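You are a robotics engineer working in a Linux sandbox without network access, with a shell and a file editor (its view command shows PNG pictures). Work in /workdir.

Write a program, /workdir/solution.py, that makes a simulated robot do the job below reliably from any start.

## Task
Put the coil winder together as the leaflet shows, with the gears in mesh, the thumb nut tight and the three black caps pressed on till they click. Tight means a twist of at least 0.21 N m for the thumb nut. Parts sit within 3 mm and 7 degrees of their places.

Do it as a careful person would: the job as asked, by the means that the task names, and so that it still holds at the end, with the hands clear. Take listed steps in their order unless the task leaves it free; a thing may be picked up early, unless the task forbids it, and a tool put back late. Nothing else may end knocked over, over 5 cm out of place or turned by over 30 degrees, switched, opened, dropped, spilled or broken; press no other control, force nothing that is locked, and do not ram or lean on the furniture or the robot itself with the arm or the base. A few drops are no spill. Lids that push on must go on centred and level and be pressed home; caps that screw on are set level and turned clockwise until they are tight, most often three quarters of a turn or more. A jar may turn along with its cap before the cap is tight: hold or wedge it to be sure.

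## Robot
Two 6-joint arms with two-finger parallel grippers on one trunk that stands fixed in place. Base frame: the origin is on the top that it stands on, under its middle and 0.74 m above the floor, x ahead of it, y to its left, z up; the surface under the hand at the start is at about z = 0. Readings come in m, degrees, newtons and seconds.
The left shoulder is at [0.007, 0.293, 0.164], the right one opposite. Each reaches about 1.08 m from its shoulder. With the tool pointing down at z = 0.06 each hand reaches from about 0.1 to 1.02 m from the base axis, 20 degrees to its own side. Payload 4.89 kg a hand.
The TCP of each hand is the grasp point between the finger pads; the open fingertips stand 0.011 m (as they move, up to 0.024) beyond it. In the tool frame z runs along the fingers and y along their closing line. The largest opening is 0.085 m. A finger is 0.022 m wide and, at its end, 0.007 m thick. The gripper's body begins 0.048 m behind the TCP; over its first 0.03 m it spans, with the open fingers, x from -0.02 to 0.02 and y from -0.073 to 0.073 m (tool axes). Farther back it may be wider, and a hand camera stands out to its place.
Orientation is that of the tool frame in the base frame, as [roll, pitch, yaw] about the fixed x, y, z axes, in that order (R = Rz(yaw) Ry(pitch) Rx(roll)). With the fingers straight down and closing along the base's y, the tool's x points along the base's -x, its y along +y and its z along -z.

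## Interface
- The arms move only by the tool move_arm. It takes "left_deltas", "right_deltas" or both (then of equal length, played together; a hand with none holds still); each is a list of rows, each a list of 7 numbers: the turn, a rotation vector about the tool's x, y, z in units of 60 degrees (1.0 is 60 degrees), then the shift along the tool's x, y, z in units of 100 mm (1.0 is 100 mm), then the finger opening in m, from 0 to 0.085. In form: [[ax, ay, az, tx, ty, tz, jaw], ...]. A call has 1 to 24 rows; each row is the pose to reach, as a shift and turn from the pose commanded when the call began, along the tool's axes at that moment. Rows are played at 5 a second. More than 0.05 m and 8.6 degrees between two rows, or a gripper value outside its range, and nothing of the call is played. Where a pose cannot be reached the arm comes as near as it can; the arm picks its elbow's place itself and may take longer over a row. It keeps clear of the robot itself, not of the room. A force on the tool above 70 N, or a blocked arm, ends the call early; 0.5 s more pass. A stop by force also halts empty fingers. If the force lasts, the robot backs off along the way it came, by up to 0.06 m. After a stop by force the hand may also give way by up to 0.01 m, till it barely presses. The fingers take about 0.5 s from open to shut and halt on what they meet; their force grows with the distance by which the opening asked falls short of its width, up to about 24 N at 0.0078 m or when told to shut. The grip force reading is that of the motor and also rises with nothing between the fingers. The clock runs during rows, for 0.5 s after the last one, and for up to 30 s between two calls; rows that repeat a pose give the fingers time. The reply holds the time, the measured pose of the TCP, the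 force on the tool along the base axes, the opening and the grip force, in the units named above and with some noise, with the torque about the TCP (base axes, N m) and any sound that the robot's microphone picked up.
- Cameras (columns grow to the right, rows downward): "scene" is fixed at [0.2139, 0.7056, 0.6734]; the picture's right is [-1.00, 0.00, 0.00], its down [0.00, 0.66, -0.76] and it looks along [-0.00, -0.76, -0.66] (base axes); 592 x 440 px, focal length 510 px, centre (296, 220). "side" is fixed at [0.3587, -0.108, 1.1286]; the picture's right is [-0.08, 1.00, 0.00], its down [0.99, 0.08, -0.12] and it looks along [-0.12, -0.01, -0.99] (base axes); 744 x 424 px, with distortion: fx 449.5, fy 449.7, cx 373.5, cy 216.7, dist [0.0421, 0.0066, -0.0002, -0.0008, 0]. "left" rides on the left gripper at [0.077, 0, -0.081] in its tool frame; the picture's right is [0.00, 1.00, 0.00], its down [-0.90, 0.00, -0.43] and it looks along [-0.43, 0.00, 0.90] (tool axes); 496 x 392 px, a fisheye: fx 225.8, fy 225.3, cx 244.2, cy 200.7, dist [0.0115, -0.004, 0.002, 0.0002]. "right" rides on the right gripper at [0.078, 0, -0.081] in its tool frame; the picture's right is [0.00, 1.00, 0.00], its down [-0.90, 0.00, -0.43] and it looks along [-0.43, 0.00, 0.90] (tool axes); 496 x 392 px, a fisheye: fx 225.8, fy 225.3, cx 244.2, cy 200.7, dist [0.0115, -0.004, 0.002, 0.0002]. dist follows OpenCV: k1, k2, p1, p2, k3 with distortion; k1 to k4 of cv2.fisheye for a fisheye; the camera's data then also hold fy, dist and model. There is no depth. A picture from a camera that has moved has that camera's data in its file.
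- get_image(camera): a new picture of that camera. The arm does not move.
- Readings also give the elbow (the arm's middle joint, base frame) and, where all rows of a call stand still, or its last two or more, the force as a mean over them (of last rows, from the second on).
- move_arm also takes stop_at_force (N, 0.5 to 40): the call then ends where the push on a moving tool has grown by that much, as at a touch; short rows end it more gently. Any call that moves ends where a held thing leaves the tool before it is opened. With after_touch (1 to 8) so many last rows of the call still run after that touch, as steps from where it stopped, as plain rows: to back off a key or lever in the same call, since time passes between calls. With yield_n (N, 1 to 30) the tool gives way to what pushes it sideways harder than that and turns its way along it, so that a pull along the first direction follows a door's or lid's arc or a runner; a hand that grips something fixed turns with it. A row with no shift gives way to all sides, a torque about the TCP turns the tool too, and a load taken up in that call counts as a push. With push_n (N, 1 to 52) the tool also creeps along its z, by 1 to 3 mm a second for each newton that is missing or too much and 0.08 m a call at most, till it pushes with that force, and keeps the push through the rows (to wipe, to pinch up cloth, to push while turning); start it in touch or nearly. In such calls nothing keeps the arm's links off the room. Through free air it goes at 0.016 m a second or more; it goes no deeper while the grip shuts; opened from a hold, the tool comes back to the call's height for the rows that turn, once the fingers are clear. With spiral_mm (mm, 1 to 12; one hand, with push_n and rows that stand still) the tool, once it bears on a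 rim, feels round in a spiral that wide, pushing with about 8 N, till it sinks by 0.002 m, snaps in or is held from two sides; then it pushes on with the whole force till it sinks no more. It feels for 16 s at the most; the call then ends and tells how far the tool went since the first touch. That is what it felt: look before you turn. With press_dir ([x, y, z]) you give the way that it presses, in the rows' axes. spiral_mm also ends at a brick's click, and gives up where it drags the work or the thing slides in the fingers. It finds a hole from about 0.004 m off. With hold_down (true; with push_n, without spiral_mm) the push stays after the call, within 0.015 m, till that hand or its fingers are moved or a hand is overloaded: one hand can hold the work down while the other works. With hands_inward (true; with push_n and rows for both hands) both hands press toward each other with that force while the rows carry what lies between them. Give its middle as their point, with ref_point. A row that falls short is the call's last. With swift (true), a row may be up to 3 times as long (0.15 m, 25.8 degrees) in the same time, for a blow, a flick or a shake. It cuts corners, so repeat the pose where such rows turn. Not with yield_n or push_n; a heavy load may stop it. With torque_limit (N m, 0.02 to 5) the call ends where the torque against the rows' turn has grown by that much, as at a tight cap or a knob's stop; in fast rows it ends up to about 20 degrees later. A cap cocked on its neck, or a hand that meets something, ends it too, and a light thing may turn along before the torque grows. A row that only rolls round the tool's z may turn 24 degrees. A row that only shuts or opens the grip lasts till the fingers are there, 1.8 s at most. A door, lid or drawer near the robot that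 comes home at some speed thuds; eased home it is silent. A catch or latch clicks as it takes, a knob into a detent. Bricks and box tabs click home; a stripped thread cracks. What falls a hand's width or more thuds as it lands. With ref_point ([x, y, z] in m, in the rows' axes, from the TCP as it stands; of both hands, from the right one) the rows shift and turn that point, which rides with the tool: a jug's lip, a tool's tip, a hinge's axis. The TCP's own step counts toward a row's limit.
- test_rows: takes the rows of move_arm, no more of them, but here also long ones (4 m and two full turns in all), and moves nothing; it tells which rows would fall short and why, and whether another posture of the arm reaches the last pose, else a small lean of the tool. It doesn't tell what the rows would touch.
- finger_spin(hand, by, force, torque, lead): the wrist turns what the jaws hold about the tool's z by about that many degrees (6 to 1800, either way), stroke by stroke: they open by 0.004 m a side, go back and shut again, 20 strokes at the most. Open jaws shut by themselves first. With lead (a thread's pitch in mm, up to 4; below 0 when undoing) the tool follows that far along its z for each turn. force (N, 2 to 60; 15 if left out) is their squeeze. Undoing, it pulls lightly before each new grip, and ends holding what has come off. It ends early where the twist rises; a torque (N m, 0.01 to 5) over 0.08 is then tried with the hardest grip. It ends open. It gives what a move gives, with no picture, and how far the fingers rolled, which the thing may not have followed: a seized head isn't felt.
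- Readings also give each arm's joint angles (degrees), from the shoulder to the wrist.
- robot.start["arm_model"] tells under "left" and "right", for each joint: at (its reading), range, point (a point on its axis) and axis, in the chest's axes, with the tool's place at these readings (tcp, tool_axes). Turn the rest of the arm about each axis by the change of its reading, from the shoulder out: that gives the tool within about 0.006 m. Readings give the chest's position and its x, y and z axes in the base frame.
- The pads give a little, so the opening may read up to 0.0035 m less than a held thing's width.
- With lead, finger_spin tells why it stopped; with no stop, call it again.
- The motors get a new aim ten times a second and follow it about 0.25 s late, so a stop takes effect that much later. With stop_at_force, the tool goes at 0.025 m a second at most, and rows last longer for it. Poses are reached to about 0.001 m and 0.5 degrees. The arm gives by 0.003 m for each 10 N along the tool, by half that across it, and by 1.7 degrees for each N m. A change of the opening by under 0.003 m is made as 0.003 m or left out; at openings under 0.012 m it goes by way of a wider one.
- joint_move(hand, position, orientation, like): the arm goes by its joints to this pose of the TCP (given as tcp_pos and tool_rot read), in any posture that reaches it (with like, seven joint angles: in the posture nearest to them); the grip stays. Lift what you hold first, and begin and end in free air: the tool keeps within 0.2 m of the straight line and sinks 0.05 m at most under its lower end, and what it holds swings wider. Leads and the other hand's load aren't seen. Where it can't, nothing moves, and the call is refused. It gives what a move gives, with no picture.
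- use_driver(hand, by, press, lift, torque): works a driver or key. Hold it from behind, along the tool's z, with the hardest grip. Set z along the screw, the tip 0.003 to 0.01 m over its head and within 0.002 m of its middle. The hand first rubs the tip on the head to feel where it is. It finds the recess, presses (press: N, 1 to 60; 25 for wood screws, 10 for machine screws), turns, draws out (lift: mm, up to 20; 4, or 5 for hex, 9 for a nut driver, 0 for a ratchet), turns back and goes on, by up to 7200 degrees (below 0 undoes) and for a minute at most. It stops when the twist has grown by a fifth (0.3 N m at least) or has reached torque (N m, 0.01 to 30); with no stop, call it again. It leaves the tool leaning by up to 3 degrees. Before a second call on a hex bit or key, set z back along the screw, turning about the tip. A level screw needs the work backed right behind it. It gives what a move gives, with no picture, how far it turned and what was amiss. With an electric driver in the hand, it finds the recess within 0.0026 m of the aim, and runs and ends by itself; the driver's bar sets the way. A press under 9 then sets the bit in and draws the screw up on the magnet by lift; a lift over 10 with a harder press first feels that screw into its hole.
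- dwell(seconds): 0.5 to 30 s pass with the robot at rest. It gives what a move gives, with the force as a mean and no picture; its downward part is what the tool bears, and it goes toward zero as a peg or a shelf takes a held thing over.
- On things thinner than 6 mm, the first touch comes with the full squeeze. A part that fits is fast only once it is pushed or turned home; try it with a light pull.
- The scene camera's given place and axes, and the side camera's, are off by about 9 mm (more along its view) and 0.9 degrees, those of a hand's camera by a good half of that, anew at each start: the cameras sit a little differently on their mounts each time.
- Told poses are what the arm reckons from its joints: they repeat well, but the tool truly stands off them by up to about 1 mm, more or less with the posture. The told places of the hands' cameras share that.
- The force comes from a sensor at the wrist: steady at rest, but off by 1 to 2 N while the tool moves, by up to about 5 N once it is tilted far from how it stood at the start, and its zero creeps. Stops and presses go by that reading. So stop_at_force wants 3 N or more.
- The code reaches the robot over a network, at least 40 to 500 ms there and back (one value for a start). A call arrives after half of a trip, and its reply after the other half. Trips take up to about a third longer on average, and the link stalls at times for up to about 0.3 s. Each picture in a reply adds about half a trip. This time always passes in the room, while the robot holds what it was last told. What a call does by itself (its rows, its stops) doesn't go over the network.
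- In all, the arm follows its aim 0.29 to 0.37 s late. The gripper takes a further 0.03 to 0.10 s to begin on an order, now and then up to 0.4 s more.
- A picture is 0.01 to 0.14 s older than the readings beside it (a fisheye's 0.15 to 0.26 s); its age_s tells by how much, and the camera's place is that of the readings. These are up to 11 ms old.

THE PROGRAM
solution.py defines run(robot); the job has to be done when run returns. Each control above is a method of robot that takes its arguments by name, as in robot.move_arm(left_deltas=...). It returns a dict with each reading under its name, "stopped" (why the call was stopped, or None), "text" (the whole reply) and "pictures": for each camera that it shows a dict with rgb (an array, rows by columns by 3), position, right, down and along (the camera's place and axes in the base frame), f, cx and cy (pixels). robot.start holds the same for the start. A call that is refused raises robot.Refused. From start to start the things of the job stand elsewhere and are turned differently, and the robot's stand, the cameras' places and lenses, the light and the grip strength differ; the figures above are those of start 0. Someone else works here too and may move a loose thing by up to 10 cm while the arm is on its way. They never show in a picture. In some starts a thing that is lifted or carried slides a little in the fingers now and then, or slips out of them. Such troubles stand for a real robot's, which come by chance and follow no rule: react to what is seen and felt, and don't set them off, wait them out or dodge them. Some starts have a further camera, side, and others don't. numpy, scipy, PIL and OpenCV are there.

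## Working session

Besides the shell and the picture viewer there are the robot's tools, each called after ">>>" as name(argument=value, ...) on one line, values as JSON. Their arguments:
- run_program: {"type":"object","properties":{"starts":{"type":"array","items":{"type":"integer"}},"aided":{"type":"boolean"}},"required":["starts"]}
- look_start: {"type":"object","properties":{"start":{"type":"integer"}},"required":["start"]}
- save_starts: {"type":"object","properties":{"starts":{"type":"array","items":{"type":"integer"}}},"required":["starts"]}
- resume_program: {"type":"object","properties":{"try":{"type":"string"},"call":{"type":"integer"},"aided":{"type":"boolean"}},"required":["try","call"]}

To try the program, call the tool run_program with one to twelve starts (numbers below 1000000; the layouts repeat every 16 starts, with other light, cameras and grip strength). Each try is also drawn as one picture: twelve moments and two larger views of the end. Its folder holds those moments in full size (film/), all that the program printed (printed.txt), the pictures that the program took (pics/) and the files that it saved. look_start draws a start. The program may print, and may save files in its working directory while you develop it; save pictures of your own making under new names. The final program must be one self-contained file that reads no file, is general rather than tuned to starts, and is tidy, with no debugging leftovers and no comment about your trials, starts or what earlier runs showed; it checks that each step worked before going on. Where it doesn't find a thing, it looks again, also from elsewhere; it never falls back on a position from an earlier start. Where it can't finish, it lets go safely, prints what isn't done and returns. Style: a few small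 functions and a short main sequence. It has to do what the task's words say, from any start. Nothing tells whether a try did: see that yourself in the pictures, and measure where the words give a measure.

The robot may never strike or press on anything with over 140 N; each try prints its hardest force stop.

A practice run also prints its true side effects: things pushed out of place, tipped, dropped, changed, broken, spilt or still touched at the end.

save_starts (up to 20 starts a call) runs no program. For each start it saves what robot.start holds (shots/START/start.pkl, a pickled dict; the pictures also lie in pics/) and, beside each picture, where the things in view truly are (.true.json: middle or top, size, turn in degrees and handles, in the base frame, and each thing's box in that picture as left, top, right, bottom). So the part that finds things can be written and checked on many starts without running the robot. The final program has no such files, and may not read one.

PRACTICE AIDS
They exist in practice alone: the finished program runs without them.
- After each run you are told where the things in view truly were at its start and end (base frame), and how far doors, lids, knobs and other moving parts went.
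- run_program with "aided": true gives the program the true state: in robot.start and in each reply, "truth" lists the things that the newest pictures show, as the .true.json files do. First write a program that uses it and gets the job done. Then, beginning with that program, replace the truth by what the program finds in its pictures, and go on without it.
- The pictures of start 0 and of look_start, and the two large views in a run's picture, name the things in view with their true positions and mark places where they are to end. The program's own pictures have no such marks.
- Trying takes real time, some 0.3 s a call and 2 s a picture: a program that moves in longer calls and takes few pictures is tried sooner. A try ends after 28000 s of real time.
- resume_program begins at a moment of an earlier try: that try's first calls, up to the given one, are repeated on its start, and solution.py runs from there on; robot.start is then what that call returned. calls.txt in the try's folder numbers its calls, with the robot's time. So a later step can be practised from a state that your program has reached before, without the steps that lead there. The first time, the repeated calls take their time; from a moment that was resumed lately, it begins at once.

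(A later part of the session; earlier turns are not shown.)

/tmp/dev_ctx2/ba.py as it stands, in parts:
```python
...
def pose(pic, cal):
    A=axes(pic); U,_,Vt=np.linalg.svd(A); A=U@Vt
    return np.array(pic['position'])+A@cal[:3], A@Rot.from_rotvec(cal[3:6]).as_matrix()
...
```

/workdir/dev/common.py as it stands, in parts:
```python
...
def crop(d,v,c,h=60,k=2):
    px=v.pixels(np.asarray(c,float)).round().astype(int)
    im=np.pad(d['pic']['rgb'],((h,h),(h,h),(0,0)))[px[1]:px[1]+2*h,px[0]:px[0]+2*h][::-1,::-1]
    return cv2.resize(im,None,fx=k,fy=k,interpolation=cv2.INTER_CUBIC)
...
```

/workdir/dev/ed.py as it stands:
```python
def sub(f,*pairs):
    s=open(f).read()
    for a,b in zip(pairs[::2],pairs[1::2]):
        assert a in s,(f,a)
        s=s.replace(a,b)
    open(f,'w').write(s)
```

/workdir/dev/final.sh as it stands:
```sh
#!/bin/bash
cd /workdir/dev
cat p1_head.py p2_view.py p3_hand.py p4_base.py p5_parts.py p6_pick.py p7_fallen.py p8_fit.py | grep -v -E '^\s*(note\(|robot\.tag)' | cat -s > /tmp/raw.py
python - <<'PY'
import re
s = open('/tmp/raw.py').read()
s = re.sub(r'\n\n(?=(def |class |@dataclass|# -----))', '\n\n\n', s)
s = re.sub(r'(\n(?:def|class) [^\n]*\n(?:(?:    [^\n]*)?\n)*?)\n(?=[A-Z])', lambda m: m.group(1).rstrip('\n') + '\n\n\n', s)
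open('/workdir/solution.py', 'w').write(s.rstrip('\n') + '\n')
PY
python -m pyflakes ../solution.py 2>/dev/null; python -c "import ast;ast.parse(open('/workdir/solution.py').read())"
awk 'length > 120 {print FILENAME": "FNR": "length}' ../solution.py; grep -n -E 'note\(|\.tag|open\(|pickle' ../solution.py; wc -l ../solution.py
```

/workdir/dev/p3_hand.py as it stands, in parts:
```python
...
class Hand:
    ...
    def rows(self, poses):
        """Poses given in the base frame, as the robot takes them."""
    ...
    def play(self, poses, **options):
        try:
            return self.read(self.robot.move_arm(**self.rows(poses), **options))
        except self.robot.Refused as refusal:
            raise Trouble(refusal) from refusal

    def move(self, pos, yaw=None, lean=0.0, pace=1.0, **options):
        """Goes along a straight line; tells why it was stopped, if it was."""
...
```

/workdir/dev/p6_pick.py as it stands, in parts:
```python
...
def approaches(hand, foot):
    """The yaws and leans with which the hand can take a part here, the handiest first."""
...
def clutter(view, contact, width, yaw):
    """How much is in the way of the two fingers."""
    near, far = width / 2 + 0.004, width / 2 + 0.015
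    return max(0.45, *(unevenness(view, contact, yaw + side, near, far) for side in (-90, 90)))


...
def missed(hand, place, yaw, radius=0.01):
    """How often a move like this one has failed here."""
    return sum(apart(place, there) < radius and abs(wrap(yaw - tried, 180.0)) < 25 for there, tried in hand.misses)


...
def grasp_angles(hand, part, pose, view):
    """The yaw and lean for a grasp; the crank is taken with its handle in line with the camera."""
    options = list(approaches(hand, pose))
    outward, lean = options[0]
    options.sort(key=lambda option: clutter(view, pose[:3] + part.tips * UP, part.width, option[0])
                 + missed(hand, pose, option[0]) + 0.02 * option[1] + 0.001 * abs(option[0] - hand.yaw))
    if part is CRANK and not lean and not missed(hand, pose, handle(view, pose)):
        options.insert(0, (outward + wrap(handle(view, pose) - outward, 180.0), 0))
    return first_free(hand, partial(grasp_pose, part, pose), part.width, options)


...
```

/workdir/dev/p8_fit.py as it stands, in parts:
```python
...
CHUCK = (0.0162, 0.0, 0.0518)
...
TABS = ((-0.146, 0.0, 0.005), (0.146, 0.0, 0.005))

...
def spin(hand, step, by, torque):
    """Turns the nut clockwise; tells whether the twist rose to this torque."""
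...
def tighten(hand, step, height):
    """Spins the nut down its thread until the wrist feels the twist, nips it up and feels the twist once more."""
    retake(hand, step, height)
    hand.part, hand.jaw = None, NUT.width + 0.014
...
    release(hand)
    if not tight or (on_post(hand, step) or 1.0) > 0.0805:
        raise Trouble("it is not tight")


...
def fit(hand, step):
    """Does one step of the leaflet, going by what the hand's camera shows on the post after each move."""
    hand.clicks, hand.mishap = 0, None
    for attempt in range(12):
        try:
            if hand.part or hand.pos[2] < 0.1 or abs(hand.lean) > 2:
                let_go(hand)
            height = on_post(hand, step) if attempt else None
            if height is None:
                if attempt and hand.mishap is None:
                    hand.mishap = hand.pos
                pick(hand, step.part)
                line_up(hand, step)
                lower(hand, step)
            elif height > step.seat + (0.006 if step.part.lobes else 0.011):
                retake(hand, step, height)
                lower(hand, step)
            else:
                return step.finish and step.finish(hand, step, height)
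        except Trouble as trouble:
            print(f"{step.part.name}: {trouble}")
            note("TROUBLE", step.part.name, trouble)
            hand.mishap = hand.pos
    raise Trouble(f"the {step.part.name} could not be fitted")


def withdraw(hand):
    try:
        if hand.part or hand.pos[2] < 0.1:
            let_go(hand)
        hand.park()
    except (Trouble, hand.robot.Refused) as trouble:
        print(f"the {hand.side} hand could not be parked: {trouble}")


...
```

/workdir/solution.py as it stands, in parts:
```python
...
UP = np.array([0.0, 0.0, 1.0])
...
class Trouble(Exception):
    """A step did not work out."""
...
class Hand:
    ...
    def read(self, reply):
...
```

```bash
cd /workdir/dev; python - <<'EOF'
from ed import sub
sub('p8_fit.py',
'''    tight = any(spin(hand, step, 1800, 0.28) for _ in range(5))
    tight = tight and (spin(hand, step, 240, 0.4) or spin(hand, step, 120, 0.28))
''',
'''    tight = any(spin(hand, step, 1800, TIGHT) for _ in range(5))
    tight = tight and (spin(hand, step, 300, 0.4) or spin(hand, step, 240, TIGHT))
''',
'''TABS = (''','''TIGHT = 0.24                                  # N m, a little over what the nut needs
TABS = (''')
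EOF
grep -n -B8 -A3 "^TIGHT" p8_fit.py; ./final.sh; cat > unused.py <<'EOF'
import ast, re, collections
s = open('/workdir/solution.py').read(); t = ast.parse(s)
names = collections.Counter(re.findall(r'[A-Za-z_][A-Za-z_0-9]*', s))
defs = [n.name for n in ast.walk(t) if isinstance(n, (ast.FunctionDef, ast.ClassDef))]
defs += [x.id for n in t.body if isinstance(n, ast.Assign) for tg in n.targets for x in ast.walk(tg) if isinstance(x, ast.Name)]
defs += [a.asname or a.name for n in t.body if isinstance(n, (ast.Import, ast.ImportFrom)) for a in n.names]
print('unused', [d for d in defs if names[d] < 2])
for f in ast.walk(t):
    if isinstance(f, ast.FunctionDef):
        loads = {x.id for x in ast.walk(f) if isinstance(x, ast.Name) and isinstance(x.ctx, ast.Load)}
        st = {x.id for x in ast.walk(f) if isinstance(x, ast.Name) and isinstance(x.ctx, ast.Store)} | {a.arg for a in f.args.args}
        if st - loads - {'_', 'self'}: print(f.name, st - loads - {'_', 'self'})
attrs = {x.attr for x in ast.walk(t) if isinstance(x, ast.Attribute) and isinstance(x.ctx, ast.Store)} - {x.attr for x in ast.walk(t) if isinstance(x, ast.Attribute) and isinstance(x.ctx, ast.Load)}
print('attrs', attrs, 'paints', [p for p in re.findall(r'^    "(\w+)": lambda', s, re.M) if s.count(f'"{p}"') < 2])
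print('longest', sorted(((f.end_lineno - f.lineno, f.name) for f in ast.walk(t) if isinstance(f, ast.FunctionDef)), reverse=True)[:6])
EOF
python unused.py
```

```text
3-# ---------------------------------------------------------------- fitting parts
4-
5-SPOOL_POST = (-0.0976, 0.0, 0.088)            # tips of the posts on the base
6-PULLEY_POST = (-0.0356, -0.022, 0.059)
7-PINION_POST = (0.0162, 0.0, 0.030)
8-IDLER_POST = (0.0467, 0.0, 0.046)
9-CRANK_POST = (0.0912, 0.0, 0.046)
10-CHUCK = (0.0162, 0.0, 0.0518)
11:TIGHT = 0.24                                  # N m, a little over what the nut needs
12-TABS = ((-0.146, 0.0, 0.005), (0.146, 0.0, 0.005))
13-
14-
1308 ../solution.py
unused ['run']
attrs set() paints []
longest [(37, 'seize'), (33, 'fit_shape'), (25, 'strays'), (24, 'righted'), (23, 'find_base'), (22, 'hover')]
```

```bash
cd /workdir/dev; python - <<'EOF'
from ed import sub
sub('p8_fit.py',
'''TIGHT = 0.24                                  # N m, a little over what the nut needs
TABS = ((-0.146, 0.0, 0.005), (0.146, 0.0, 0.005))
''','''TABS = ((-0.146, 0.0, 0.005), (0.146, 0.0, 0.005))
TIGHT = 0.24                                  # N m, a little over what the nut needs
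''',
'''        except Trouble as trouble:
            print(f"{step.part.name}: {trouble}")''',
'''        except (Trouble, hand.robot.Refused) as trouble:
            print(f"{step.part.name}: {trouble}")''')
sub('p3_hand.py',
'''        try:
            return self.read(self.robot.move_arm(**self.rows(poses), **options))
        except self.robot.Refused as refusal:
            raise Trouble(refusal) from refusal
''','''        return self.read(self.robot.move_arm(**self.rows(poses), **options))
''')
sub('p6_pick.py',
'''    options = list(approaches(hand, pose))
    outward, lean = options[0]
    options.sort(key=lambda option: clutter(view, pose[:3] + part.tips * UP, part.width, option[0])
                 + missed(hand, pose, option[0]) + 0.02 * option[1] + 0.001 * abs(option[0] - hand.yaw))
''','''    options = list(approaches(hand, pose))
    if not options:
        raise Trouble("it lies out of reach")
    outward, lean = options[0]
    options.sort(key=lambda option: clutter(view, pose[:3] + part.tips * UP, part.width, option[0])
                 + missed(hand, pose, option[0]) + 0.02 * option[1] + 0.001 * abs(option[0] - hand.yaw))
''')
EOF
./final.sh; python unused.py; cp ../solution.py final_v1.py; grep -n -i -E "start [0-9]|trial|debug|earlier run|TODO|#" ../solution.py | cut -c1-150
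```

```text
1307 ../solution.py
unused ['run']
attrs set() paints []
longest [(37, 'seize'), (33, 'fit_shape'), (25, 'strays'), (24, 'righted'), (23, 'find_base'), (22, 'hover')]
14:CLEAR = 0.135                     # height of the TCP at which an empty hand clears all the work
45:# ---------------------------------------------------------------- pictures
47:LENS = np.array([0.0, -0.0346, -0.1062])      # the lens as seen from the TCP, along the camera's axes
48:MAT = np.array([0.76, 1.0, 0.958])            # the colour of the bench's mat in neutral light
56:        self.rgb = raw + np.float32(gain - 1) * np.minimum(raw, 2.2 * (255 - raw))      # highlights carry no cast
184:# ---------------------------------------------------------------- hands
214:        self.mount = np.zeros(6)      # correction to the told place of its camera
215:        self.gain = np.ones(3)        # correction to its camera's colours
216:        self.base = None              # pose of the winder's base as this hand finds it
217:        self.columns = {}             # what stands in the way, as upright cylinders: x, y, radius and top
219:        self.mishap = None            # where it last lost or missed the part that it is fitting
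220:        self.misses = []              # places and yaws at which a grasp failed
221:        self.part = None              # what it holds
222:        self.load = np.zeros(3)       # the foot of that part in the tool frame
223:        self.slant = 0.0              # the lean at which that part stands upright
224:        self.askew = 180.0            # the base's yaw less the hand's when that part goes on
353:# ---------------------------------------------------------------- the base of the winder
355:PLATE_SIZE = (0.1344, 0.0543, 0.012)          # half its length, half its width and its height
418:# ---------------------------------------------------------------- the parts
420:TRAY, RIM = 0.004, 0.016                      # heights of a tray's floor and rim
440:    radius: float                 # of the face that shows from above
441:    face: float                   # height of that face above the part's foot
442:    rims: tuple                   # its sharp edges
443:    width: float                  # where the fingers take it
444:    tips: float                   # height of the fingertips above its foot
445:    body: tuple = ()              # its shape as cylinders (radius, bottom, top); a fallen part is taken by the first
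446:    lobes: tuple = None           # number, radius and height of its teeth or corners
447:    skirt: tuple = None           # edges at its foot, which show only from their own side
448:    leeway: float = 55.0          # the tilt from which it drops onto its foot when let go
613:# ---------------------------------------------------------------- finding and taking upright parts
843:# ---------------------------------------------------------------- parts that have fallen
1100:# ---------------------------------------------------------------- fitting parts
1102:SPOOL_POST = (-0.0976, 0.0, 0.088)            # tips of the posts on the base
1109:TIGHT = 0.24                                  # N m, a little over what the nut needs
1116:    seat: float                   # height of the part's foot once it is set on
1117:    finish: object = None         # what has to be done to it then
```

>>> run_program(starts=[400,401,402,403,404,405,406,407,408,409,410,411])

```text
start 400: the program ran to its end; ended at 1339 s after 636 calls; force stops 0; side effects: none; picture: runs/041_start400/film.png
truly, at the start (base frame, m): brake pad middle [0.166, 0.198, 0.008], turned -72.0 degrees; brake pad middle [0.336, 0.158, 0.008], turned -72.0 degrees; wire spool middle [0.305, 0.238, 0.024], turned -72.0 degrees; pressure plate middle [0.265, 0.135, 0.008], turned -72.0 degrees; guide pulley middle [0.193, 0.112, 0.011], turned -72.0 degrees; chuck pinion middle [0.21, -0.358, 0.022], turned -83.0 degrees; idler gear middle [0.225, -0.447, 0.014], turned -83.0 degrees; crank gear middle [0.358, -0.422, 0.023], turned -83.0 degrees; winding mandrel middle [0.464, -0.144, 0.032], turned -94.0 degrees; thumb nut middle [0.232, 0.219, 0.012], turned -72.0 degrees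; push cap middle [0.279, -0.345, 0.011], turned -83.0 degrees; push cap middle [0.28, -0.4, 0.011], turned -83.0 degrees; push cap middle [0.343, -0.338, 0.011], turned -83.0 degrees; leaflet middle [0.64, -0.053, 0.133], turned -97.0 degrees; small carton middle [0.707, 0.36, 0.045], turned -84.0 degrees; mandrel holder middle [0.464, -0.144, 0.009], turned -94.0 degrees
truly, at the end (base frame, m): brake pad middle [0.328, 0.028, 0.065], turned 58.0 degrees; wire spool middle [0.327, 0.028, 0.041], turned 54.0 degrees; pressure plate middle [0.328, 0.028, 0.073], turned 86.0 degrees; guide pulley middle [0.305, -0.034, 0.042], turned 100.0 degrees; chuck pinion middle [0.327, -0.086, 0.034], turned -138.0 degrees; idler gear middle [0.327, -0.117, 0.026], turned -5.0 degrees; crank gear middle [0.327, -0.161, 0.035], turned -89.0 degrees; winding mandrel middle [0.327, -0.086, 0.065], turned -40.0 degrees; thumb nut middle [0.327, 0.028, 0.085], turned 153.0 degrees; push cap middle [0.305, -0.034, 0.057], turned -41.0 degrees; push cap middle [0.327, -0.161, 0.044], turned -10.0 degrees; push cap middle [0.327, -0.117, 0.044], turned -22.0 degrees; gear tray middle [0.29, -0.399, 0.008], turned -83.0 degrees; mandrel holder middle [0.464, -0.144, 0.009], turned -94.0 degrees; spool parts tray middle [0.251, 0.178, 0.008], turned -72.0 degrees; leaflet middle [0.64, -0.053, 0.133], turned -97.0 degrees
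brake pad: it is not in the hand

start 401: the program ran to its end; ended at 1122 s after 555 calls; force stops 0; side effects: none; picture: runs/041_start401/film.png
truly, at the start (base frame, m): brake pad middle [0.236, 0.361, 0.008], turned -59.0 degrees; brake pad middle [0.411, 0.362, 0.008], turned -59.0 degrees; wire spool middle [0.363, 0.432, 0.024], turned -59.0 degrees; pressure plate middle [0.347, 0.323, 0.008], turned -59.0 degrees; guide pulley middle [0.283, 0.284, 0.011], turned -59.0 degrees; chuck pinion middle [0.243, -0.249, 0.022], turned -80.0 degrees; idler gear middle [0.265, -0.336, 0.014], turned -80.0 degrees; crank gear middle [0.396, -0.302, 0.023], turned -80.0 degrees; winding mandrel middle [0.47, -0.026, 0.032], turned -87.0 degrees; thumb nut middle [0.296, 0.397, 0.012], turned -59.0 degrees; push cap middle [0.311, -0.231, 0.011], turned -80.0 degrees; push cap middle [0.316, -0.286, 0.011], turned -80.0 degrees; push cap middle [0.375, -0.219, 0.011], turned -80.0 degrees; small carton middle [0.707, 0.46, 0.045], turned -84.0 degrees; mandrel holder middle [0.47, -0.026, 0.009], turned -87.0 degrees; leaflet middle [0.636, 0.129, 0.133], turned -84.0 degrees
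truly, at the end (base frame, m): brake pad middle [0.327, 0.128, 0.065], turned 12.0 degrees; brake pad middle [0.327, 0.128, 0.018], turned 45.0 degrees; wire spool middle [0.327, 0.128, 0.041], turned 30.0 degrees; pressure plate middle [0.327, 0.128, 0.073], turned 49.0 degrees; guide pulley middle [0.305, 0.066, 0.042], turned 63.0 degrees; chuck pinion middle [0.327, 0.014, 0.034], turned -146.0 degrees; idler gear middle [0.327, -0.017, 0.026], turned -60.0 degrees; crank gear middle [0.327, -0.061, 0.035], turned -90.0 degrees; winding mandrel middle [0.327, 0.014, 0.065], turned -41.0 degrees; thumb nut middle [0.327, 0.128, 0.085], turned 151.0 degrees; push cap middle [0.305, 0.066, 0.057], turned -24.0 degrees; push cap middle [0.327, -0.061, 0.044], turned -65.0 degrees; push cap middle [0.327, -0.016, 0.044], turned -22.0 degrees; gear tray middle [0.326, -0.284, 0.008], turned -80.0 degrees; spool parts tray middle [0.324, 0.361, 0.008], turned -59.0 degrees; leaflet middle [0.636, 0.129, 0.133], turned -84.0 degrees
cap: it is not in the hand

start 402: the program ran to its end; ended at 1056 s after 481 calls; force stops 0; side effects: none; picture: runs/041_start402/film.png
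truly, at the start (base frame, m): brake pad middle [0.248, 0.35, 0.008], turned -91.0 degrees; brake pad middle [0.396, 0.256, 0.008], turned -91.0 degrees; wire spool middle [0.393, 0.341, 0.024], turned -91.0 degrees; pressure plate middle [0.321, 0.258, 0.008], turned -91.0 degrees; guide pulley middle [0.246, 0.26, 0.011], turned -91.0 degrees; chuck pinion middle [0.241, -0.242, 0.022], turned -92.0 degrees; idler gear middle [0.244, -0.332, 0.014], turned -92.0 degrees; crank gear middle [0.379, -0.326, 0.023], turned -92.0 degrees; winding mandrel middle [0.433, -0.121, 0.032], turned -92.0 degrees; thumb nut middle [0.318, 0.348, 0.012], turned -91.0 degrees; push cap middle [0.311, -0.239, 0.011], turned -92.0 degrees; push cap middle [0.305, -0.294, 0.011], turned -92.0 degrees; push cap middle [0.376, -0.241, 0.011], turned -92.0 degrees; leaflet middle [0.618, -0.077, 0.133], turned -89.0 degrees; small carton middle [0.657, 0.41, 0.045], turned -84.0 degrees; mandrel holder middle [0.433, -0.121, 0.009], turned -92.0 degrees
truly, at the end (base frame, m): brake pad middle [0.277, 0.077, 0.018], turned 119.0 degrees; brake pad middle [0.277, 0.078, 0.065], turned 23.0 degrees; wire spool middle [0.277, 0.078, 0.041], turned 15.0 degrees; pressure plate middle [0.278, 0.078, 0.073], turned 30.0 degrees; guide pulley middle [0.255, 0.016, 0.042], turned 81.0 degrees; chuck pinion middle [0.277, -0.036, 0.034], turned -111.0 degrees; idler gear middle [0.277, -0.066, 0.026], turned -104.0 degrees; crank gear middle [0.277, -0.111, 0.035], turned -90.0 degrees; winding mandrel middle [0.277, -0.036, 0.065], turned -40.0 degrees; thumb nut middle [0.277, 0.078, 0.085], turned 161.0 degrees; push cap middle [0.277, -0.067, 0.044], turned -36.0 degrees; push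 cap middle [0.255, 0.016, 0.057], turned -24.0 degrees; push cap middle [0.277, -0.111, 0.044], turned -21.0 degrees; gear tray middle [0.315, -0.294, 0.008], turned -92.0 degrees; spool parts tray middle [0.322, 0.303, 0.008], turned -91.0 degrees; mandrel holder middle [0.433, -0.121, 0.009], turned -92.0 degrees

start 403: the program ran to its end; ended at 986 s after 533 calls; force stops 0; side effects: none; picture: runs/041_start403/film.png
truly, at the start (base frame, m): brake pad middle [0.234, 0.424, 0.008], turned -99.0 degrees; brake pad middle [0.368, 0.311, 0.008], turned -99.0 degrees; wire spool middle [0.376, 0.396, 0.024], turned -99.0 degrees; pressure plate middle [0.294, 0.323, 0.008], turned -99.0 degrees; guide pulley middle [0.22, 0.335, 0.011], turned -99.0 degrees; chuck pinion middle [0.25, -0.289, 0.022], turned -68.0 degrees; idler gear middle [0.288, -0.37, 0.014], turned -68.0 degrees; crank gear middle [0.41, -0.311, 0.023], turned -68.0 degrees; winding mandrel middle [0.478, 0.023, 0.032], turned -130.0 degrees; thumb nut middle [0.303, 0.413, 0.012], turned -99.0 degrees; push cap middle [0.313, -0.258, 0.011], turned -68.0 degrees; push cap middle [0.329, -0.311, 0.011], turned -68.0 degrees; push cap middle [0.373, -0.234, 0.011], turned -68.0 degrees; leaflet middle [0.644, 0.05, 0.133], turned -89.0 degrees; small carton middle [0.707, 0.46, 0.045], turned -84.0 degrees; mandrel holder middle [0.477, 0.023, 0.009], turned -130.0 degrees
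truly, at the end (base frame, m): brake pad middle [0.327, 0.128, 0.018], turned -104.0 degrees; brake pad middle [0.327, 0.128, 0.066], turned 15.0 degrees; wire spool middle [0.328, 0.128, 0.042], turned -5.0 degrees; pressure plate middle [0.327, 0.128, 0.073], turned 22.0 degrees; guide pulley middle [0.305, 0.066, 0.042], turned 60.0 degrees; chuck pinion middle [0.327, 0.014, 0.034], turned -128.0 degrees; idler gear middle [0.327, -0.016, 0.026], turned -75.0 degrees; crank gear middle [0.327, -0.061, 0.035], turned -91.0 degrees; winding mandrel middle [0.327, 0.015, 0.065], turned -86.0 degrees; thumb nut middle [0.327, 0.128, 0.085], turned -147.0 degrees; push cap middle [0.327, -0.061, 0.044], turned -21.0 degrees; push cap middle [0.305, 0.066, 0.057], turned 0.0 degrees; push cap middle [0.327, -0.016, 0.044], turned -11.0 degrees; gear tray middle [0.338, -0.307, 0.008], turned -68.0 degrees; spool parts tray middle [0.301, 0.368, 0.008], turned -99.0 degrees; small carton middle [0.707, 0.46, 0.045], turned -84.0 degrees

start 404: the program ran to its end; ended at 1087 s after 561 calls; force stops 0; side effects: none; picture: runs/041_start404/film.png
truly, at the start (base frame, m): brake pad middle [0.235, 0.424, 0.008], turned -105.0 degrees; brake pad middle [0.356, 0.298, 0.008], turned -105.0 degrees; wire spool middle [0.373, 0.382, 0.024], turned -105.0 degrees; pressure plate middle [0.284, 0.318, 0.008], turned -105.0 degrees; guide pulley middle [0.211, 0.337, 0.011], turned -105.0 degrees; chuck pinion middle [0.21, -0.266, 0.022], turned -75.0 degrees; idler gear middle [0.238, -0.351, 0.014], turned -75.0 degrees; crank gear middle [0.366, -0.307, 0.023], turned -75.0 degrees; winding mandrel middle [0.439, -0.099, 0.032], turned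 -63.0 degrees; thumb nut middle [0.302, 0.406, 0.012], turned -105.0 degrees; push cap middle [0.277, -0.243, 0.011], turned -75.0 degrees; push cap middle [0.286, -0.297, 0.011], turned -75.0 degrees; push cap middle [0.339, -0.226, 0.011], turned -75.0 degrees; leaflet middle [0.68, 0.119, 0.133], turned -90.0 degrees; mandrel holder middle [0.439, -0.099, 0.009], turned -63.0 degrees; small carton middle [0.707, 0.46, 0.045], turned -84.0 degrees
truly, at the end (base frame, m): brake pad middle [0.327, 0.128, 0.065], turned 45.0 degrees; brake pad middle [0.327, 0.128, 0.018], turned 15.0 degrees; wire spool middle [0.328, 0.128, 0.041], turned -9.0 degrees; pressure plate middle [0.327, 0.128, 0.073], turned 26.0 degrees; guide pulley middle [0.305, 0.066, 0.042], turned 91.0 degrees; chuck pinion middle [0.327, 0.014, 0.034], turned -61.0 degrees; idler gear middle [0.327, -0.016, 0.026], turned 3.0 degrees; crank gear middle [0.327, -0.062, 0.035], turned -90.0 degrees; winding mandrel middle [0.327, 0.014, 0.065], turned -14.0 degrees; thumb nut middle [0.327, 0.128, 0.085], turned -173.0 degrees; push cap middle [0.327, -0.061, 0.044], turned -23.0 degrees; push cap middle [0.305, 0.066, 0.057], turned -39.0 degrees; push cap middle [0.327, -0.017, 0.044], turned -22.0 degrees; gear tray middle [0.296, -0.295, 0.008], turned -75.0 degrees; spool parts tray middle [0.295, 0.361, 0.008], turned -105.0 degrees; mandrel holder middle [0.439, -0.099, 0.009], turned -63.0 degrees

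start 405: the program ran to its end; ended at 1173 s after 509 calls; force stops 0; side effects: none; picture: runs/041_start405/film.png
truly, at the start (base frame, m): brake pad middle [0.222, 0.274, 0.008], turned -63.0 degrees; brake pad middle [0.397, 0.26, 0.008], turned -63.0 degrees; wire spool middle [0.354, 0.334, 0.024], turned -63.0 degrees; pressure plate middle [0.33, 0.227, 0.008], turned -63.0 degrees; guide pulley middle [0.263, 0.193, 0.011], turned -63.0 degrees; chuck pinion middle [0.409, -0.308, 0.022], turned -91.0 degrees; idler gear middle [0.412, -0.398, 0.014], turned -91.0 degrees; crank gear middle [0.547, -0.391, 0.023], turned -91.0 degrees; winding mandrel middle [0.441, -0.166, 0.032], turned -56.0 degrees; thumb nut middle [0.285, 0.305, 0.012], turned -63.0 degrees; push cap middle [0.479, -0.305, 0.011], turned -91.0 degrees; push cap middle [0.473, -0.36, 0.011], turned -91.0 degrees; push cap middle [0.544, -0.306, 0.011], turned -91.0 degrees; small carton middle [0.707, 0.36, 0.045], turned -84.0 degrees; leaflet middle [0.642, 0.003, 0.133], turned -84.0 degrees; mandrel holder middle [0.441, -0.166, 0.009], turned -56.0 degrees
truly, at the end (base frame, m): brake pad middle [0.327, 0.027, 0.018], turned 111.0 degrees; brake pad middle [0.327, 0.028, 0.065], turned 49.0 degrees; wire spool middle [0.327, 0.028, 0.042], turned 44.0 degrees; pressure plate middle [0.327, 0.028, 0.073], turned 69.0 degrees; guide pulley middle [0.305, -0.034, 0.042], turned 116.0 degrees; chuck pinion middle [0.327, -0.086, 0.034], turned -16.0 degrees; idler gear middle [0.327, -0.117, 0.026], turned -6.0 degrees; crank gear middle [0.327, -0.161, 0.035], turned -89.0 degrees; winding mandrel middle [0.327, -0.086, 0.065], turned 0.0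 degrees; thumb nut middle [0.327, 0.028, 0.085], turned -55.0 degrees; push cap middle [0.327, -0.161, 0.044], turned -20.0 degrees; push cap middle [0.327, -0.117, 0.044], turned 5.0 degrees; push cap middle [0.305, -0.034, 0.058], turned -36.0 degrees; spool parts tray middle [0.31, 0.267, 0.008], turned -63.0 degrees; mandrel holder middle [0.441, -0.166, 0.009], turned -56.0 degrees; gear tray middle [0.483, -0.36, 0.008], turned -91.0 degrees
brake pad: stopped in row 4 (left hand): the held thing left the tool; the commanded pose is now the measured one

start 406: the program ran to its end; ended at 1260 s after 578 calls; force stops 0; side effects: none; picture: runs/041_start406/film.png
truly, at the start (base frame, m): brake pad middle [0.211, 0.346, 0.008], turned -80.0 degrees; brake pad middle [0.374, 0.283, 0.008], turned -80.0 degrees; wire spool middle [0.355, 0.366, 0.024], turned -80.0 degrees; pressure plate middle [0.3, 0.27, 0.008], turned -80.0 degrees; guide pulley middle [0.226, 0.258, 0.011], turned -80.0 degrees; chuck pinion middle [0.262, -0.255, 0.022], turned -88.0 degrees; idler gear middle [0.271, -0.345, 0.014], turned -88.0 degrees; crank gear middle [0.405, -0.33, 0.023], turned -88.0 degrees; winding mandrel middle [0.452, -0.009, 0.032], turned -110.0 degrees; thumb nut middle [0.28, 0.358, 0.012], turned -80.0 degrees; push cap middle [0.332, -0.248, 0.011], turned -88.0 degrees; push cap middle [0.329, -0.303, 0.011], turned -88.0 degrees; push cap middle [0.397, -0.245, 0.011], turned -88.0 degrees; small carton middle [0.657, 0.41, 0.045], turned -84.0 degrees; leaflet middle [0.615, 0.004, 0.133], turned -94.0 degrees; mandrel holder middle [0.451, -0.009, 0.009], turned -110.0 degrees
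truly, at the end (base frame, m): brake pad middle [0.277, 0.078, 0.065], turned 120.0 degrees; brake pad middle [0.277, 0.078, 0.018], turned 31.0 degrees; wire spool middle [0.277, 0.078, 0.041], turned 15.0 degrees; pressure plate middle [0.277, 0.078, 0.073], turned 43.0 degrees; guide pulley middle [0.255, 0.016, 0.042], turned 105.0 degrees; chuck pinion middle [0.277, -0.036, 0.034], turned -38.0 degrees; idler gear middle [0.277, -0.066, 0.026], turned -77.0 degrees; crank gear middle [0.277, -0.111, 0.035], turned -91.0 degrees; winding mandrel middle [0.277, -0.035, 0.065], turned -68.0 degrees; thumb nut middle [0.277, 0.078, 0.085], turned -153.0 degrees; push cap middle [0.277, -0.067, 0.044], turned -27.0 degrees; push cap middle [0.255, 0.016, 0.057], turned -23.0 degrees; push cap middle [0.277, -0.111, 0.044], turned -24.0 degrees; gear tray middle [0.339, -0.302, 0.008], turned -88.0 degrees; spool parts tray middle [0.292, 0.314, 0.008], turned -80.0 degrees; small carton middle [0.657, 0.41, 0.045], turned -84.0 degrees
spool: stopped in row 3 (left hand): the held thing left the tool; the commanded pose is now the measured one
guide pulley: stopped in row 4 (left hand): the held thing left the tool; the commanded pose is now the measured one

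start 407: the program ran to its end; ended at 966 s after 478 calls; force stops 1, the hardest at 70 N; side effects: none; picture: runs/041_start407/film.png
truly, at the start (base frame, m): brake pad middle [0.257, 0.364, 0.008], turned -88.0 degrees; brake pad middle [0.411, 0.28, 0.008], turned -88.0 degrees; wire spool middle [0.402, 0.365, 0.024], turned -88.0 degrees; pressure plate middle [0.336, 0.277, 0.008], turned -88.0 degrees; guide pulley middle [0.261, 0.274, 0.011], turned -88.0 degrees; chuck pinion middle [0.226, -0.192, 0.022], turned -97.0 degrees; idler gear middle [0.219, -0.282, 0.014], turned -97.0 degrees; crank gear middle [0.355, -0.289, 0.023], turned -97.0 degrees; winding mandrel middle [0.477, -0.079, 0.032], turned -59.0 degrees; thumb nut middle [0.327, 0.367, 0.012], turned -88.0 degrees; push cap middle [0.296, -0.196, 0.011], turned -97.0 degrees; push cap middle [0.284, -0.25, 0.011], turned -97.0 degrees; push cap middle [0.361, -0.205, 0.011], turned -97.0 degrees; leaflet middle [0.673, -0.005, 0.133], turned -91.0 degrees; mandrel holder middle [0.477, -0.079, 0.009], turned -59.0 degrees; spool parts tray middle [0.334, 0.322, 0.008], turned -88.0 degrees
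truly, at the end (base frame, m): brake pad middle [0.327, 0.128, 0.065], turned -11.0 degrees; brake pad middle [0.327, 0.128, 0.018], turned 24.0 degrees; wire spool middle [0.327, 0.128, 0.041], turned 19.0 degrees; pressure plate middle [0.327, 0.128, 0.073], turned 31.0 degrees; guide pulley middle [0.305, 0.066, 0.042], turned 94.0 degrees; chuck pinion middle [0.327, 0.014, 0.034], turned -106.0 degrees; idler gear middle [0.327, -0.017, 0.026], turned -46.0 degrees; crank gear middle [0.327, -0.061, 0.035], turned -89.0 degrees; winding mandrel middle [0.327, 0.015, 0.065], turned -8.0 degrees; thumb nut middle [0.327, 0.128, 0.085], turned -173.0 degrees; push cap middle [0.327, -0.061, 0.044], turned -51.0 degrees; push cap middle [0.305, 0.066, 0.057], turned -45.0 degrees; push cap middle [0.327, -0.016, 0.044], turned -7.0 degrees; spool parts tray middle [0.334, 0.322, 0.008], turned -88.0 degrees; gear tray middle [0.294, -0.251, 0.008], turned -97.0 degrees; mandrel holder middle [0.477, -0.079, 0.009], turned -59.0 degrees

start 408: the program ran to its end; ended at 881 s after 424 calls; force stops 0; side effects: none; picture: runs/041_start408/film.png
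truly, at the start (base frame, m): brake pad middle [0.351, 0.354, 0.008], turned -96.0 degrees; brake pad middle [0.49, 0.248, 0.008], turned -96.0 degrees; wire spool middle [0.494, 0.333, 0.024], turned -96.0 degrees; pressure plate middle [0.415, 0.256, 0.008], turned -96.0 degrees; guide pulley middle [0.341, 0.264, 0.011], turned -96.0 degrees; chuck pinion middle [0.25, -0.22, 0.022], turned -112.0 degrees; idler gear middle [0.221, -0.305, 0.014], turned -112.0 degrees; crank gear middle [0.35, -0.347, 0.023], turned -112.0 degrees; winding mandrel middle [0.485, -0.095, 0.032], turned -70.0 degrees; thumb nut middle [0.42, 0.346, 0.012], turned -96.0 degrees; push cap middle [0.317, -0.241, 0.011], turned -112.0 degrees; push cap middle [0.292, -0.29, 0.011], turned -112.0 degrees; push cap middle [0.377, -0.266, 0.011], turned -112.0 degrees; spool parts tray middle [0.42, 0.301, 0.008], turned -96.0 degrees; leaflet middle [0.676, 0.03, 0.133], turned -90.0 degrees; mandrel holder middle [0.485, -0.095, 0.009], turned -70.0 degrees
truly, at the end (base frame, m): brake pad middle [0.327, 0.128, 0.018], turned 8.0 degrees; brake pad middle [0.327, 0.128, 0.065], turned 15.0 degrees; wire spool middle [0.327, 0.128, 0.041], turned 7.0 degrees; pressure plate middle [0.327, 0.128, 0.073], turned 17.0 degrees; guide pulley middle [0.305, 0.066, 0.042], turned 22.0 degrees; chuck pinion middle [0.327, 0.014, 0.034], turned -109.0 degrees; idler gear middle [0.327, -0.016, 0.026], turned -4.0 degrees; crank gear middle [0.327, -0.061, 0.035], turned -89.0 degrees; winding mandrel middle [0.327, 0.015, 0.065], turned -18.0 degrees; thumb nut middle [0.327, 0.128, 0.085], turned -159.0 degrees; push cap middle [0.305, 0.066, 0.057], turned -58.0 degrees; push cap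 middle [0.327, -0.016, 0.044], turned -52.0 degrees; push cap middle [0.327, -0.061, 0.044], turned -48.0 degrees; spool parts tray middle [0.42, 0.301, 0.008], turned -96.0 degrees; gear tray middle [0.301, -0.294, 0.008], turned -112.0 degrees; mandrel holder middle [0.485, -0.095, 0.009], turned -70.0 degrees

start 409: the program ran to its end; ended at 994 s after 516 calls; force stops 0; side effects: none; picture: runs/041_start409/film.png
truly, at the start (base frame, m): brake pad middle [0.246, 0.416, 0.008], turned -110.0 degrees; brake pad middle [0.355, 0.279, 0.008], turned -110.0 degrees; wire spool middle [0.38, 0.36, 0.024], turned -110.0 degrees; pressure plate middle [0.285, 0.305, 0.008], turned -110.0 degrees; guide pulley middle [0.214, 0.331, 0.011], turned -110.0 degrees; chuck pinion middle [0.3, -0.252, 0.022], turned -91.0 degrees; idler gear middle [0.303, -0.342, 0.014], turned -91.0 degrees; crank gear middle [0.438, -0.336, 0.023], turned -91.0 degrees; winding mandrel middle [0.447, 0.046, 0.032], turned -64.0 degrees; thumb nut middle [0.311, 0.391, 0.012], turned -110.0 degrees; push cap middle [0.37, -0.249, 0.011], turned -91.0 degrees; push cap middle [0.364, -0.304, 0.011], turned -91.0 degrees; push cap middle [0.435, -0.25, 0.011], turned -91.0 degrees; leaflet middle [0.661, -0.067, 0.133], turned -90.0 degrees; small carton middle [0.707, 0.46, 0.045], turned -84.0 degrees; mandrel holder middle [0.447, 0.045, 0.009], turned -64.0 degrees
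truly, at the end (base frame, m): brake pad middle [0.327, 0.128, 0.018], turned 6.0 degrees; brake pad middle [0.327, 0.128, 0.065], turned 2.0 degrees; wire spool middle [0.327, 0.128, 0.041], turned -12.0 degrees; pressure plate middle [0.327, 0.128, 0.073], turned 42.0 degrees; guide pulley middle [0.305, 0.066, 0.042], turned 22.0 degrees; chuck pinion middle [0.327, 0.014, 0.034], turned -50.0 degrees; idler gear middle [0.327, -0.016, 0.026], turned -4.0 degrees; crank gear middle [0.327, -0.061, 0.035], turned -90.0 degrees; winding mandrel middle [0.327, 0.014, 0.065], turned -23.0 degrees; thumb nut middle [0.327, 0.128, 0.085], turned 176.0 degrees; push cap middle [0.327, -0.016, 0.044], turned -25.0 degrees; push cap middle [0.305, 0.066, 0.057], turned -22.0 degrees; push cap middle [0.327, -0.061, 0.044], turned -24.0 degrees; gear tray middle [0.374, -0.304, 0.008], turned -91.0 degrees; spool parts tray middle [0.3, 0.347, 0.008], turned -110.0 degrees; leaflet middle [0.661, -0.067, 0.133], turned -90.0 degrees

start 410: the program ran to its end; ended at 1785 s after 859 calls; force stops 0; side effects: none; picture: runs/041_start410/film.png
truly, at the start (base frame, m): brake pad middle [0.204, 0.423, 0.008], turned -76.0 degrees; brake pad middle [0.372, 0.373, 0.008], turned -76.0 degrees; wire spool middle [0.346, 0.455, 0.024], turned -76.0 degrees; pressure plate middle [0.299, 0.355, 0.008], turned -76.0 degrees; guide pulley middle [0.227, 0.336, 0.011], turned -76.0 degrees; chuck pinion middle [0.139, -0.184, 0.022], turned -93.0 degrees; idler gear middle [0.138, -0.274, 0.014], turned -93.0 degrees; crank gear middle [0.274, -0.272, 0.023], turned -93.0 degrees; winding mandrel middle [0.38, -0.08, 0.032], turned -96.0 degrees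; thumb nut middle [0.272, 0.441, 0.012], turned -76.0 degrees; push cap middle [0.209, -0.183, 0.011], turned -93.0 degrees; push cap middle [0.201, -0.238, 0.011], turned -93.0 degrees; push cap middle [0.274, -0.187, 0.011], turned -93.0 degrees; large unit middle [0.352, 0.935, 0.047], turned -30.0 degrees; leaflet middle [0.579, 0.048, 0.133], turned -93.0 degrees; large unit middle [0.352, 0.987, 0.047], turned -50.0 degrees
truly, at the end (base frame, m): brake pad middle [0.277, 0.178, 0.065], turned 75.0 degrees; brake pad middle [0.277, 0.178, 0.018], turned 14.0 degrees; wire spool middle [0.277, 0.178, 0.041], turned 11.0 degrees; pressure plate middle [0.277, 0.179, 0.073], turned 57.0 degrees; guide pulley middle [0.255, 0.116, 0.042], turned 116.0 degrees; chuck pinion middle [0.277, 0.064, 0.034], turned -97.0 degrees; idler gear middle [0.277, 0.034, 0.026], turned -77.0 degrees; crank gear middle [0.277, -0.011, 0.035], turned -90.0 degrees; winding mandrel middle [0.277, 0.064, 0.065], turned -52.0 degrees; thumb nut middle [0.277, 0.178, 0.085], turned 7.0 degrees; push cap middle [0.277, 0.033, 0.044], turned -66.0 degrees; push cap middle [0.255, 0.116, 0.057], turned -24.0 degrees; push cap middle [0.277, -0.011, 0.044], turned -69.0 degrees; spool parts tray middle [0.288, 0.398, 0.008], turned -76.0 degrees; gear tray middle [0.211, -0.238, 0.008], turned -93.0 degrees; mandrel holder middle [0.38, -0.08, 0.009], turned -96.0 degrees
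thumb nut: stopped in row 4 (left hand): the held thing left the tool; the commanded pose is now the measured one

start 411: the program ran to its end; ended at 983 s after 457 calls; force stops 0; side effects: none; picture: runs/041_start411/film.png
truly, at the start (base frame, m): brake pad middle [0.2, 0.368, 0.008], turned -75.0 degrees; brake pad middle [0.368, 0.318, 0.008], turned -75.0 degrees; wire spool middle [0.342, 0.399, 0.024], turned -75.0 degrees; pressure plate middle [0.295, 0.299, 0.008], turned -75.0 degrees; guide pulley middle [0.222, 0.281, 0.011], turned -75.0 degrees; chuck pinion middle [0.41, -0.206, 0.022], turned -112.0 degrees; idler gear middle [0.381, -0.291, 0.014], turned -112.0 degrees; crank gear middle [0.51, -0.333, 0.023], turned -112.0 degrees; winding mandrel middle [0.443, -0.015, 0.032], turned -56.0 degrees; thumb nut middle [0.268, 0.385, 0.012], turned -75.0 degrees; push cap middle [0.477, -0.228, 0.011], turned -112.0 degrees; push cap middle [0.452, -0.277, 0.011], turned -112.0 degrees; push cap middle [0.537, -0.253, 0.011], turned -112.0 degrees; small carton middle [0.707, 0.46, 0.045], turned -84.0 degrees; leaflet middle [0.634, 0.139, 0.133], turned -84.0 degrees; mandrel holder middle [0.443, -0.015, 0.009], turned -56.0 degrees
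truly, at the end (base frame, m): brake pad middle [0.327, 0.128, 0.018], turned -23.0 degrees; brake pad middle [0.327, 0.128, 0.065], turned 29.0 degrees; wire spool middle [0.327, 0.128, 0.041], turned 14.0 degrees; pressure plate middle [0.327, 0.128, 0.073], turned 44.0 degrees; guide pulley middle [0.305, 0.066, 0.042], turned 11.0 degrees; chuck pinion middle [0.327, 0.014, 0.034], turned -55.0 degrees; idler gear middle [0.327, -0.016, 0.026], turned -43.0 degrees; crank gear middle [0.327, -0.061, 0.035], turned -90.0 degrees; winding mandrel middle [0.327, 0.014, 0.065], turned -12.0 degrees; thumb nut middle [0.327, 0.128, 0.085], turned 141.0 degrees; push cap middle [0.327, -0.061, 0.044], turned -48.0 degrees; push cap middle [0.305, 0.066, 0.057], turned -43.0 degrees; push cap middle [0.327, -0.017, 0.044], turned -69.0 degrees; spool parts tray middle [0.284, 0.343, 0.008], turned -76.0 degrees; gear tray middle [0.461, -0.281, 0.008], turned -112.0 degrees; leaflet middle [0.634, 0.139, 0.133], turned -84.0 degrees
```

```bash
cd /workdir/runs; ls 041_start407 041_start407/film 041_start400/pics | head -40 | tr '\n' ' '; echo; tail -3 041_start407/calls.txt; grep -v -E "^[0-9]+ [0-9.]+ s [a-z_]+$" 041_start407/calls.txt | head; cat 041_start407/printed.txt; ls 041_start400/pics | wc -l; ls 041_start400/pics | grep left.png | tail -22 | tr '\n' ' '
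```

```text
041_start400/pics: 000_left.json 000_left.png 000_right.json 000_right.png 000_scene.json 000_scene.png 000_side.json 000_side.png 006_right.json 006_right.png 007_right.json 007_right.png 011_right.json 011_right.png 014_right.json 014_right.png 016_right.json 016_right.png 019_right.json 019_right.png 021_right.json 021_right.png 024_right.json 024_right.png 029_left.json 029_left.png 030_left.json 030_left.png 034_left.json 034_left.png 037_left.json 037_left.png 039_left.json 039_left.png 042_left.json 042_left.png 044_left.json 044_left.png 047_left.json 
476 960.4 s move_arm
477 963.8 s move_arm
478 965.8 s move_arm
160
168_left.png 171_left.png 173_left.png 177_left.png 184_left.png 189_left.png 195_left.png 200_left.png 216_left.png 219_left.png 225_left.png 253_left.png 269_left.png 272_left.png 277_left.png 304_left.png 319_left.png 339_left.png 342_left.png 348_left.png 376_left.png 391_left.png 
```

View /workdir/runs/041_start410/film.png

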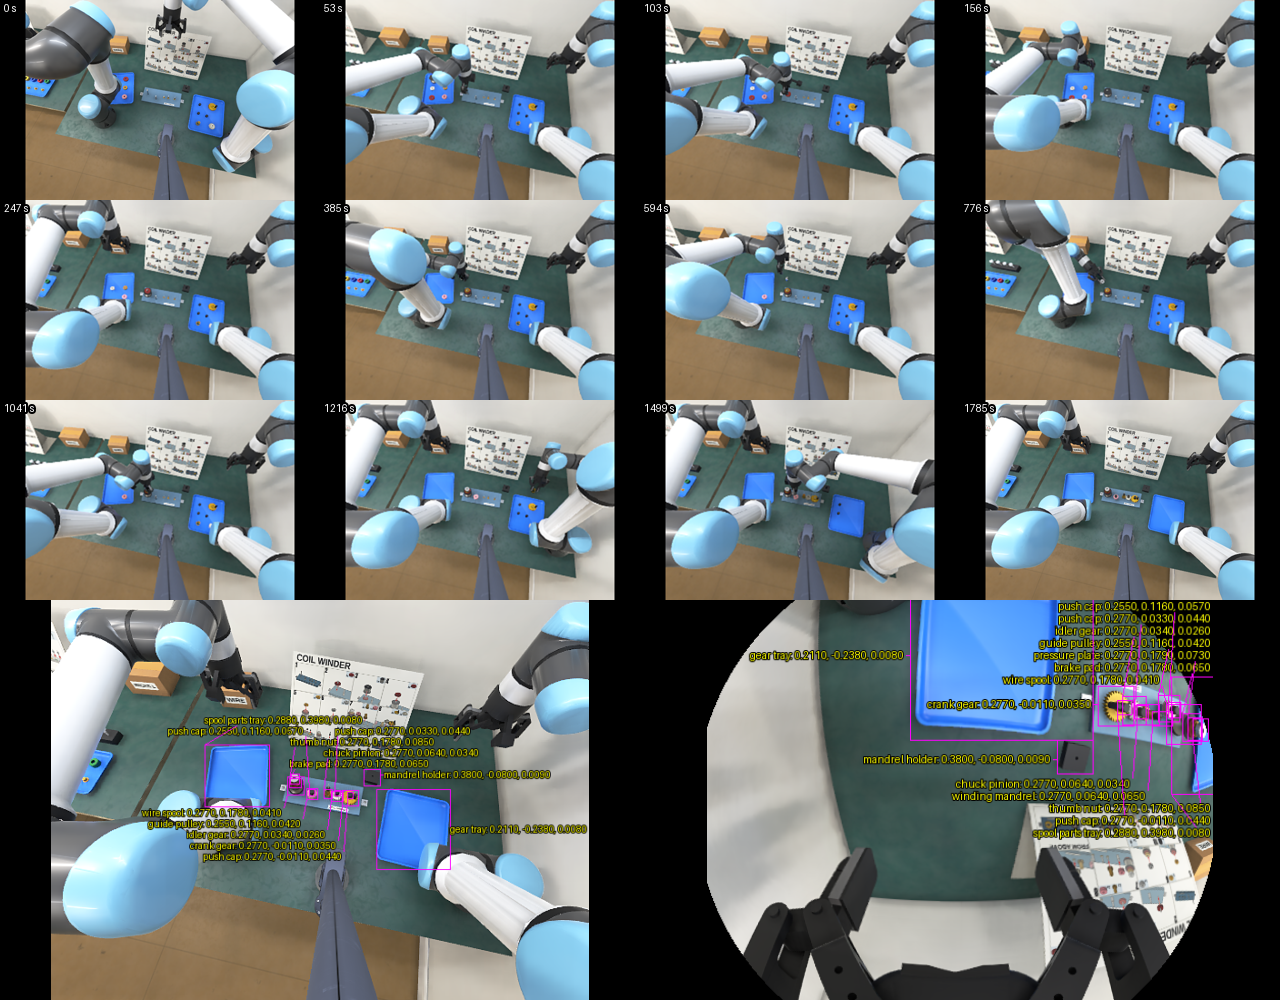

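```bash
cd /workdir/dev; cat > sheet.py <<'EOF'
import sys, glob, json, numpy as np
from PIL import Image, ImageDraw
def sheet(pat, out):
    tiles=[]
    for run in sorted(glob.glob(f'/workdir/runs/{pat}')):
        ims=[]
        for side,box in (('left',(165,10,335,230)),('right',(165,0,335,220))):
            f=sorted(glob.glob(f'{run}/pics/*_{side}.png'),key=lambda f:int(f.split('/')[-1].split('_')[0]))[-1]
            ims.append(np.array(Image.open(f).convert('RGB').crop(box).rotate(180)))
        t=Image.fromarray(np.hstack(ims)); ImageDraw.Draw(t).text((3,3),run[-3:],fill=(255,255,0)); tiles.append(np.array(t))
    while len(tiles)%4: tiles.append(tiles[0]*0)
    Image.fromarray(np.vstack([np.hstack(tiles[i:i+4]) for i in range(0,len(tiles),4)])).save(out)
sheet(sys.argv[1], sys.argv[2])
EOF
python sheet.py '041_*' /workdir/v/ends41.png
```

```text
(no output)
```

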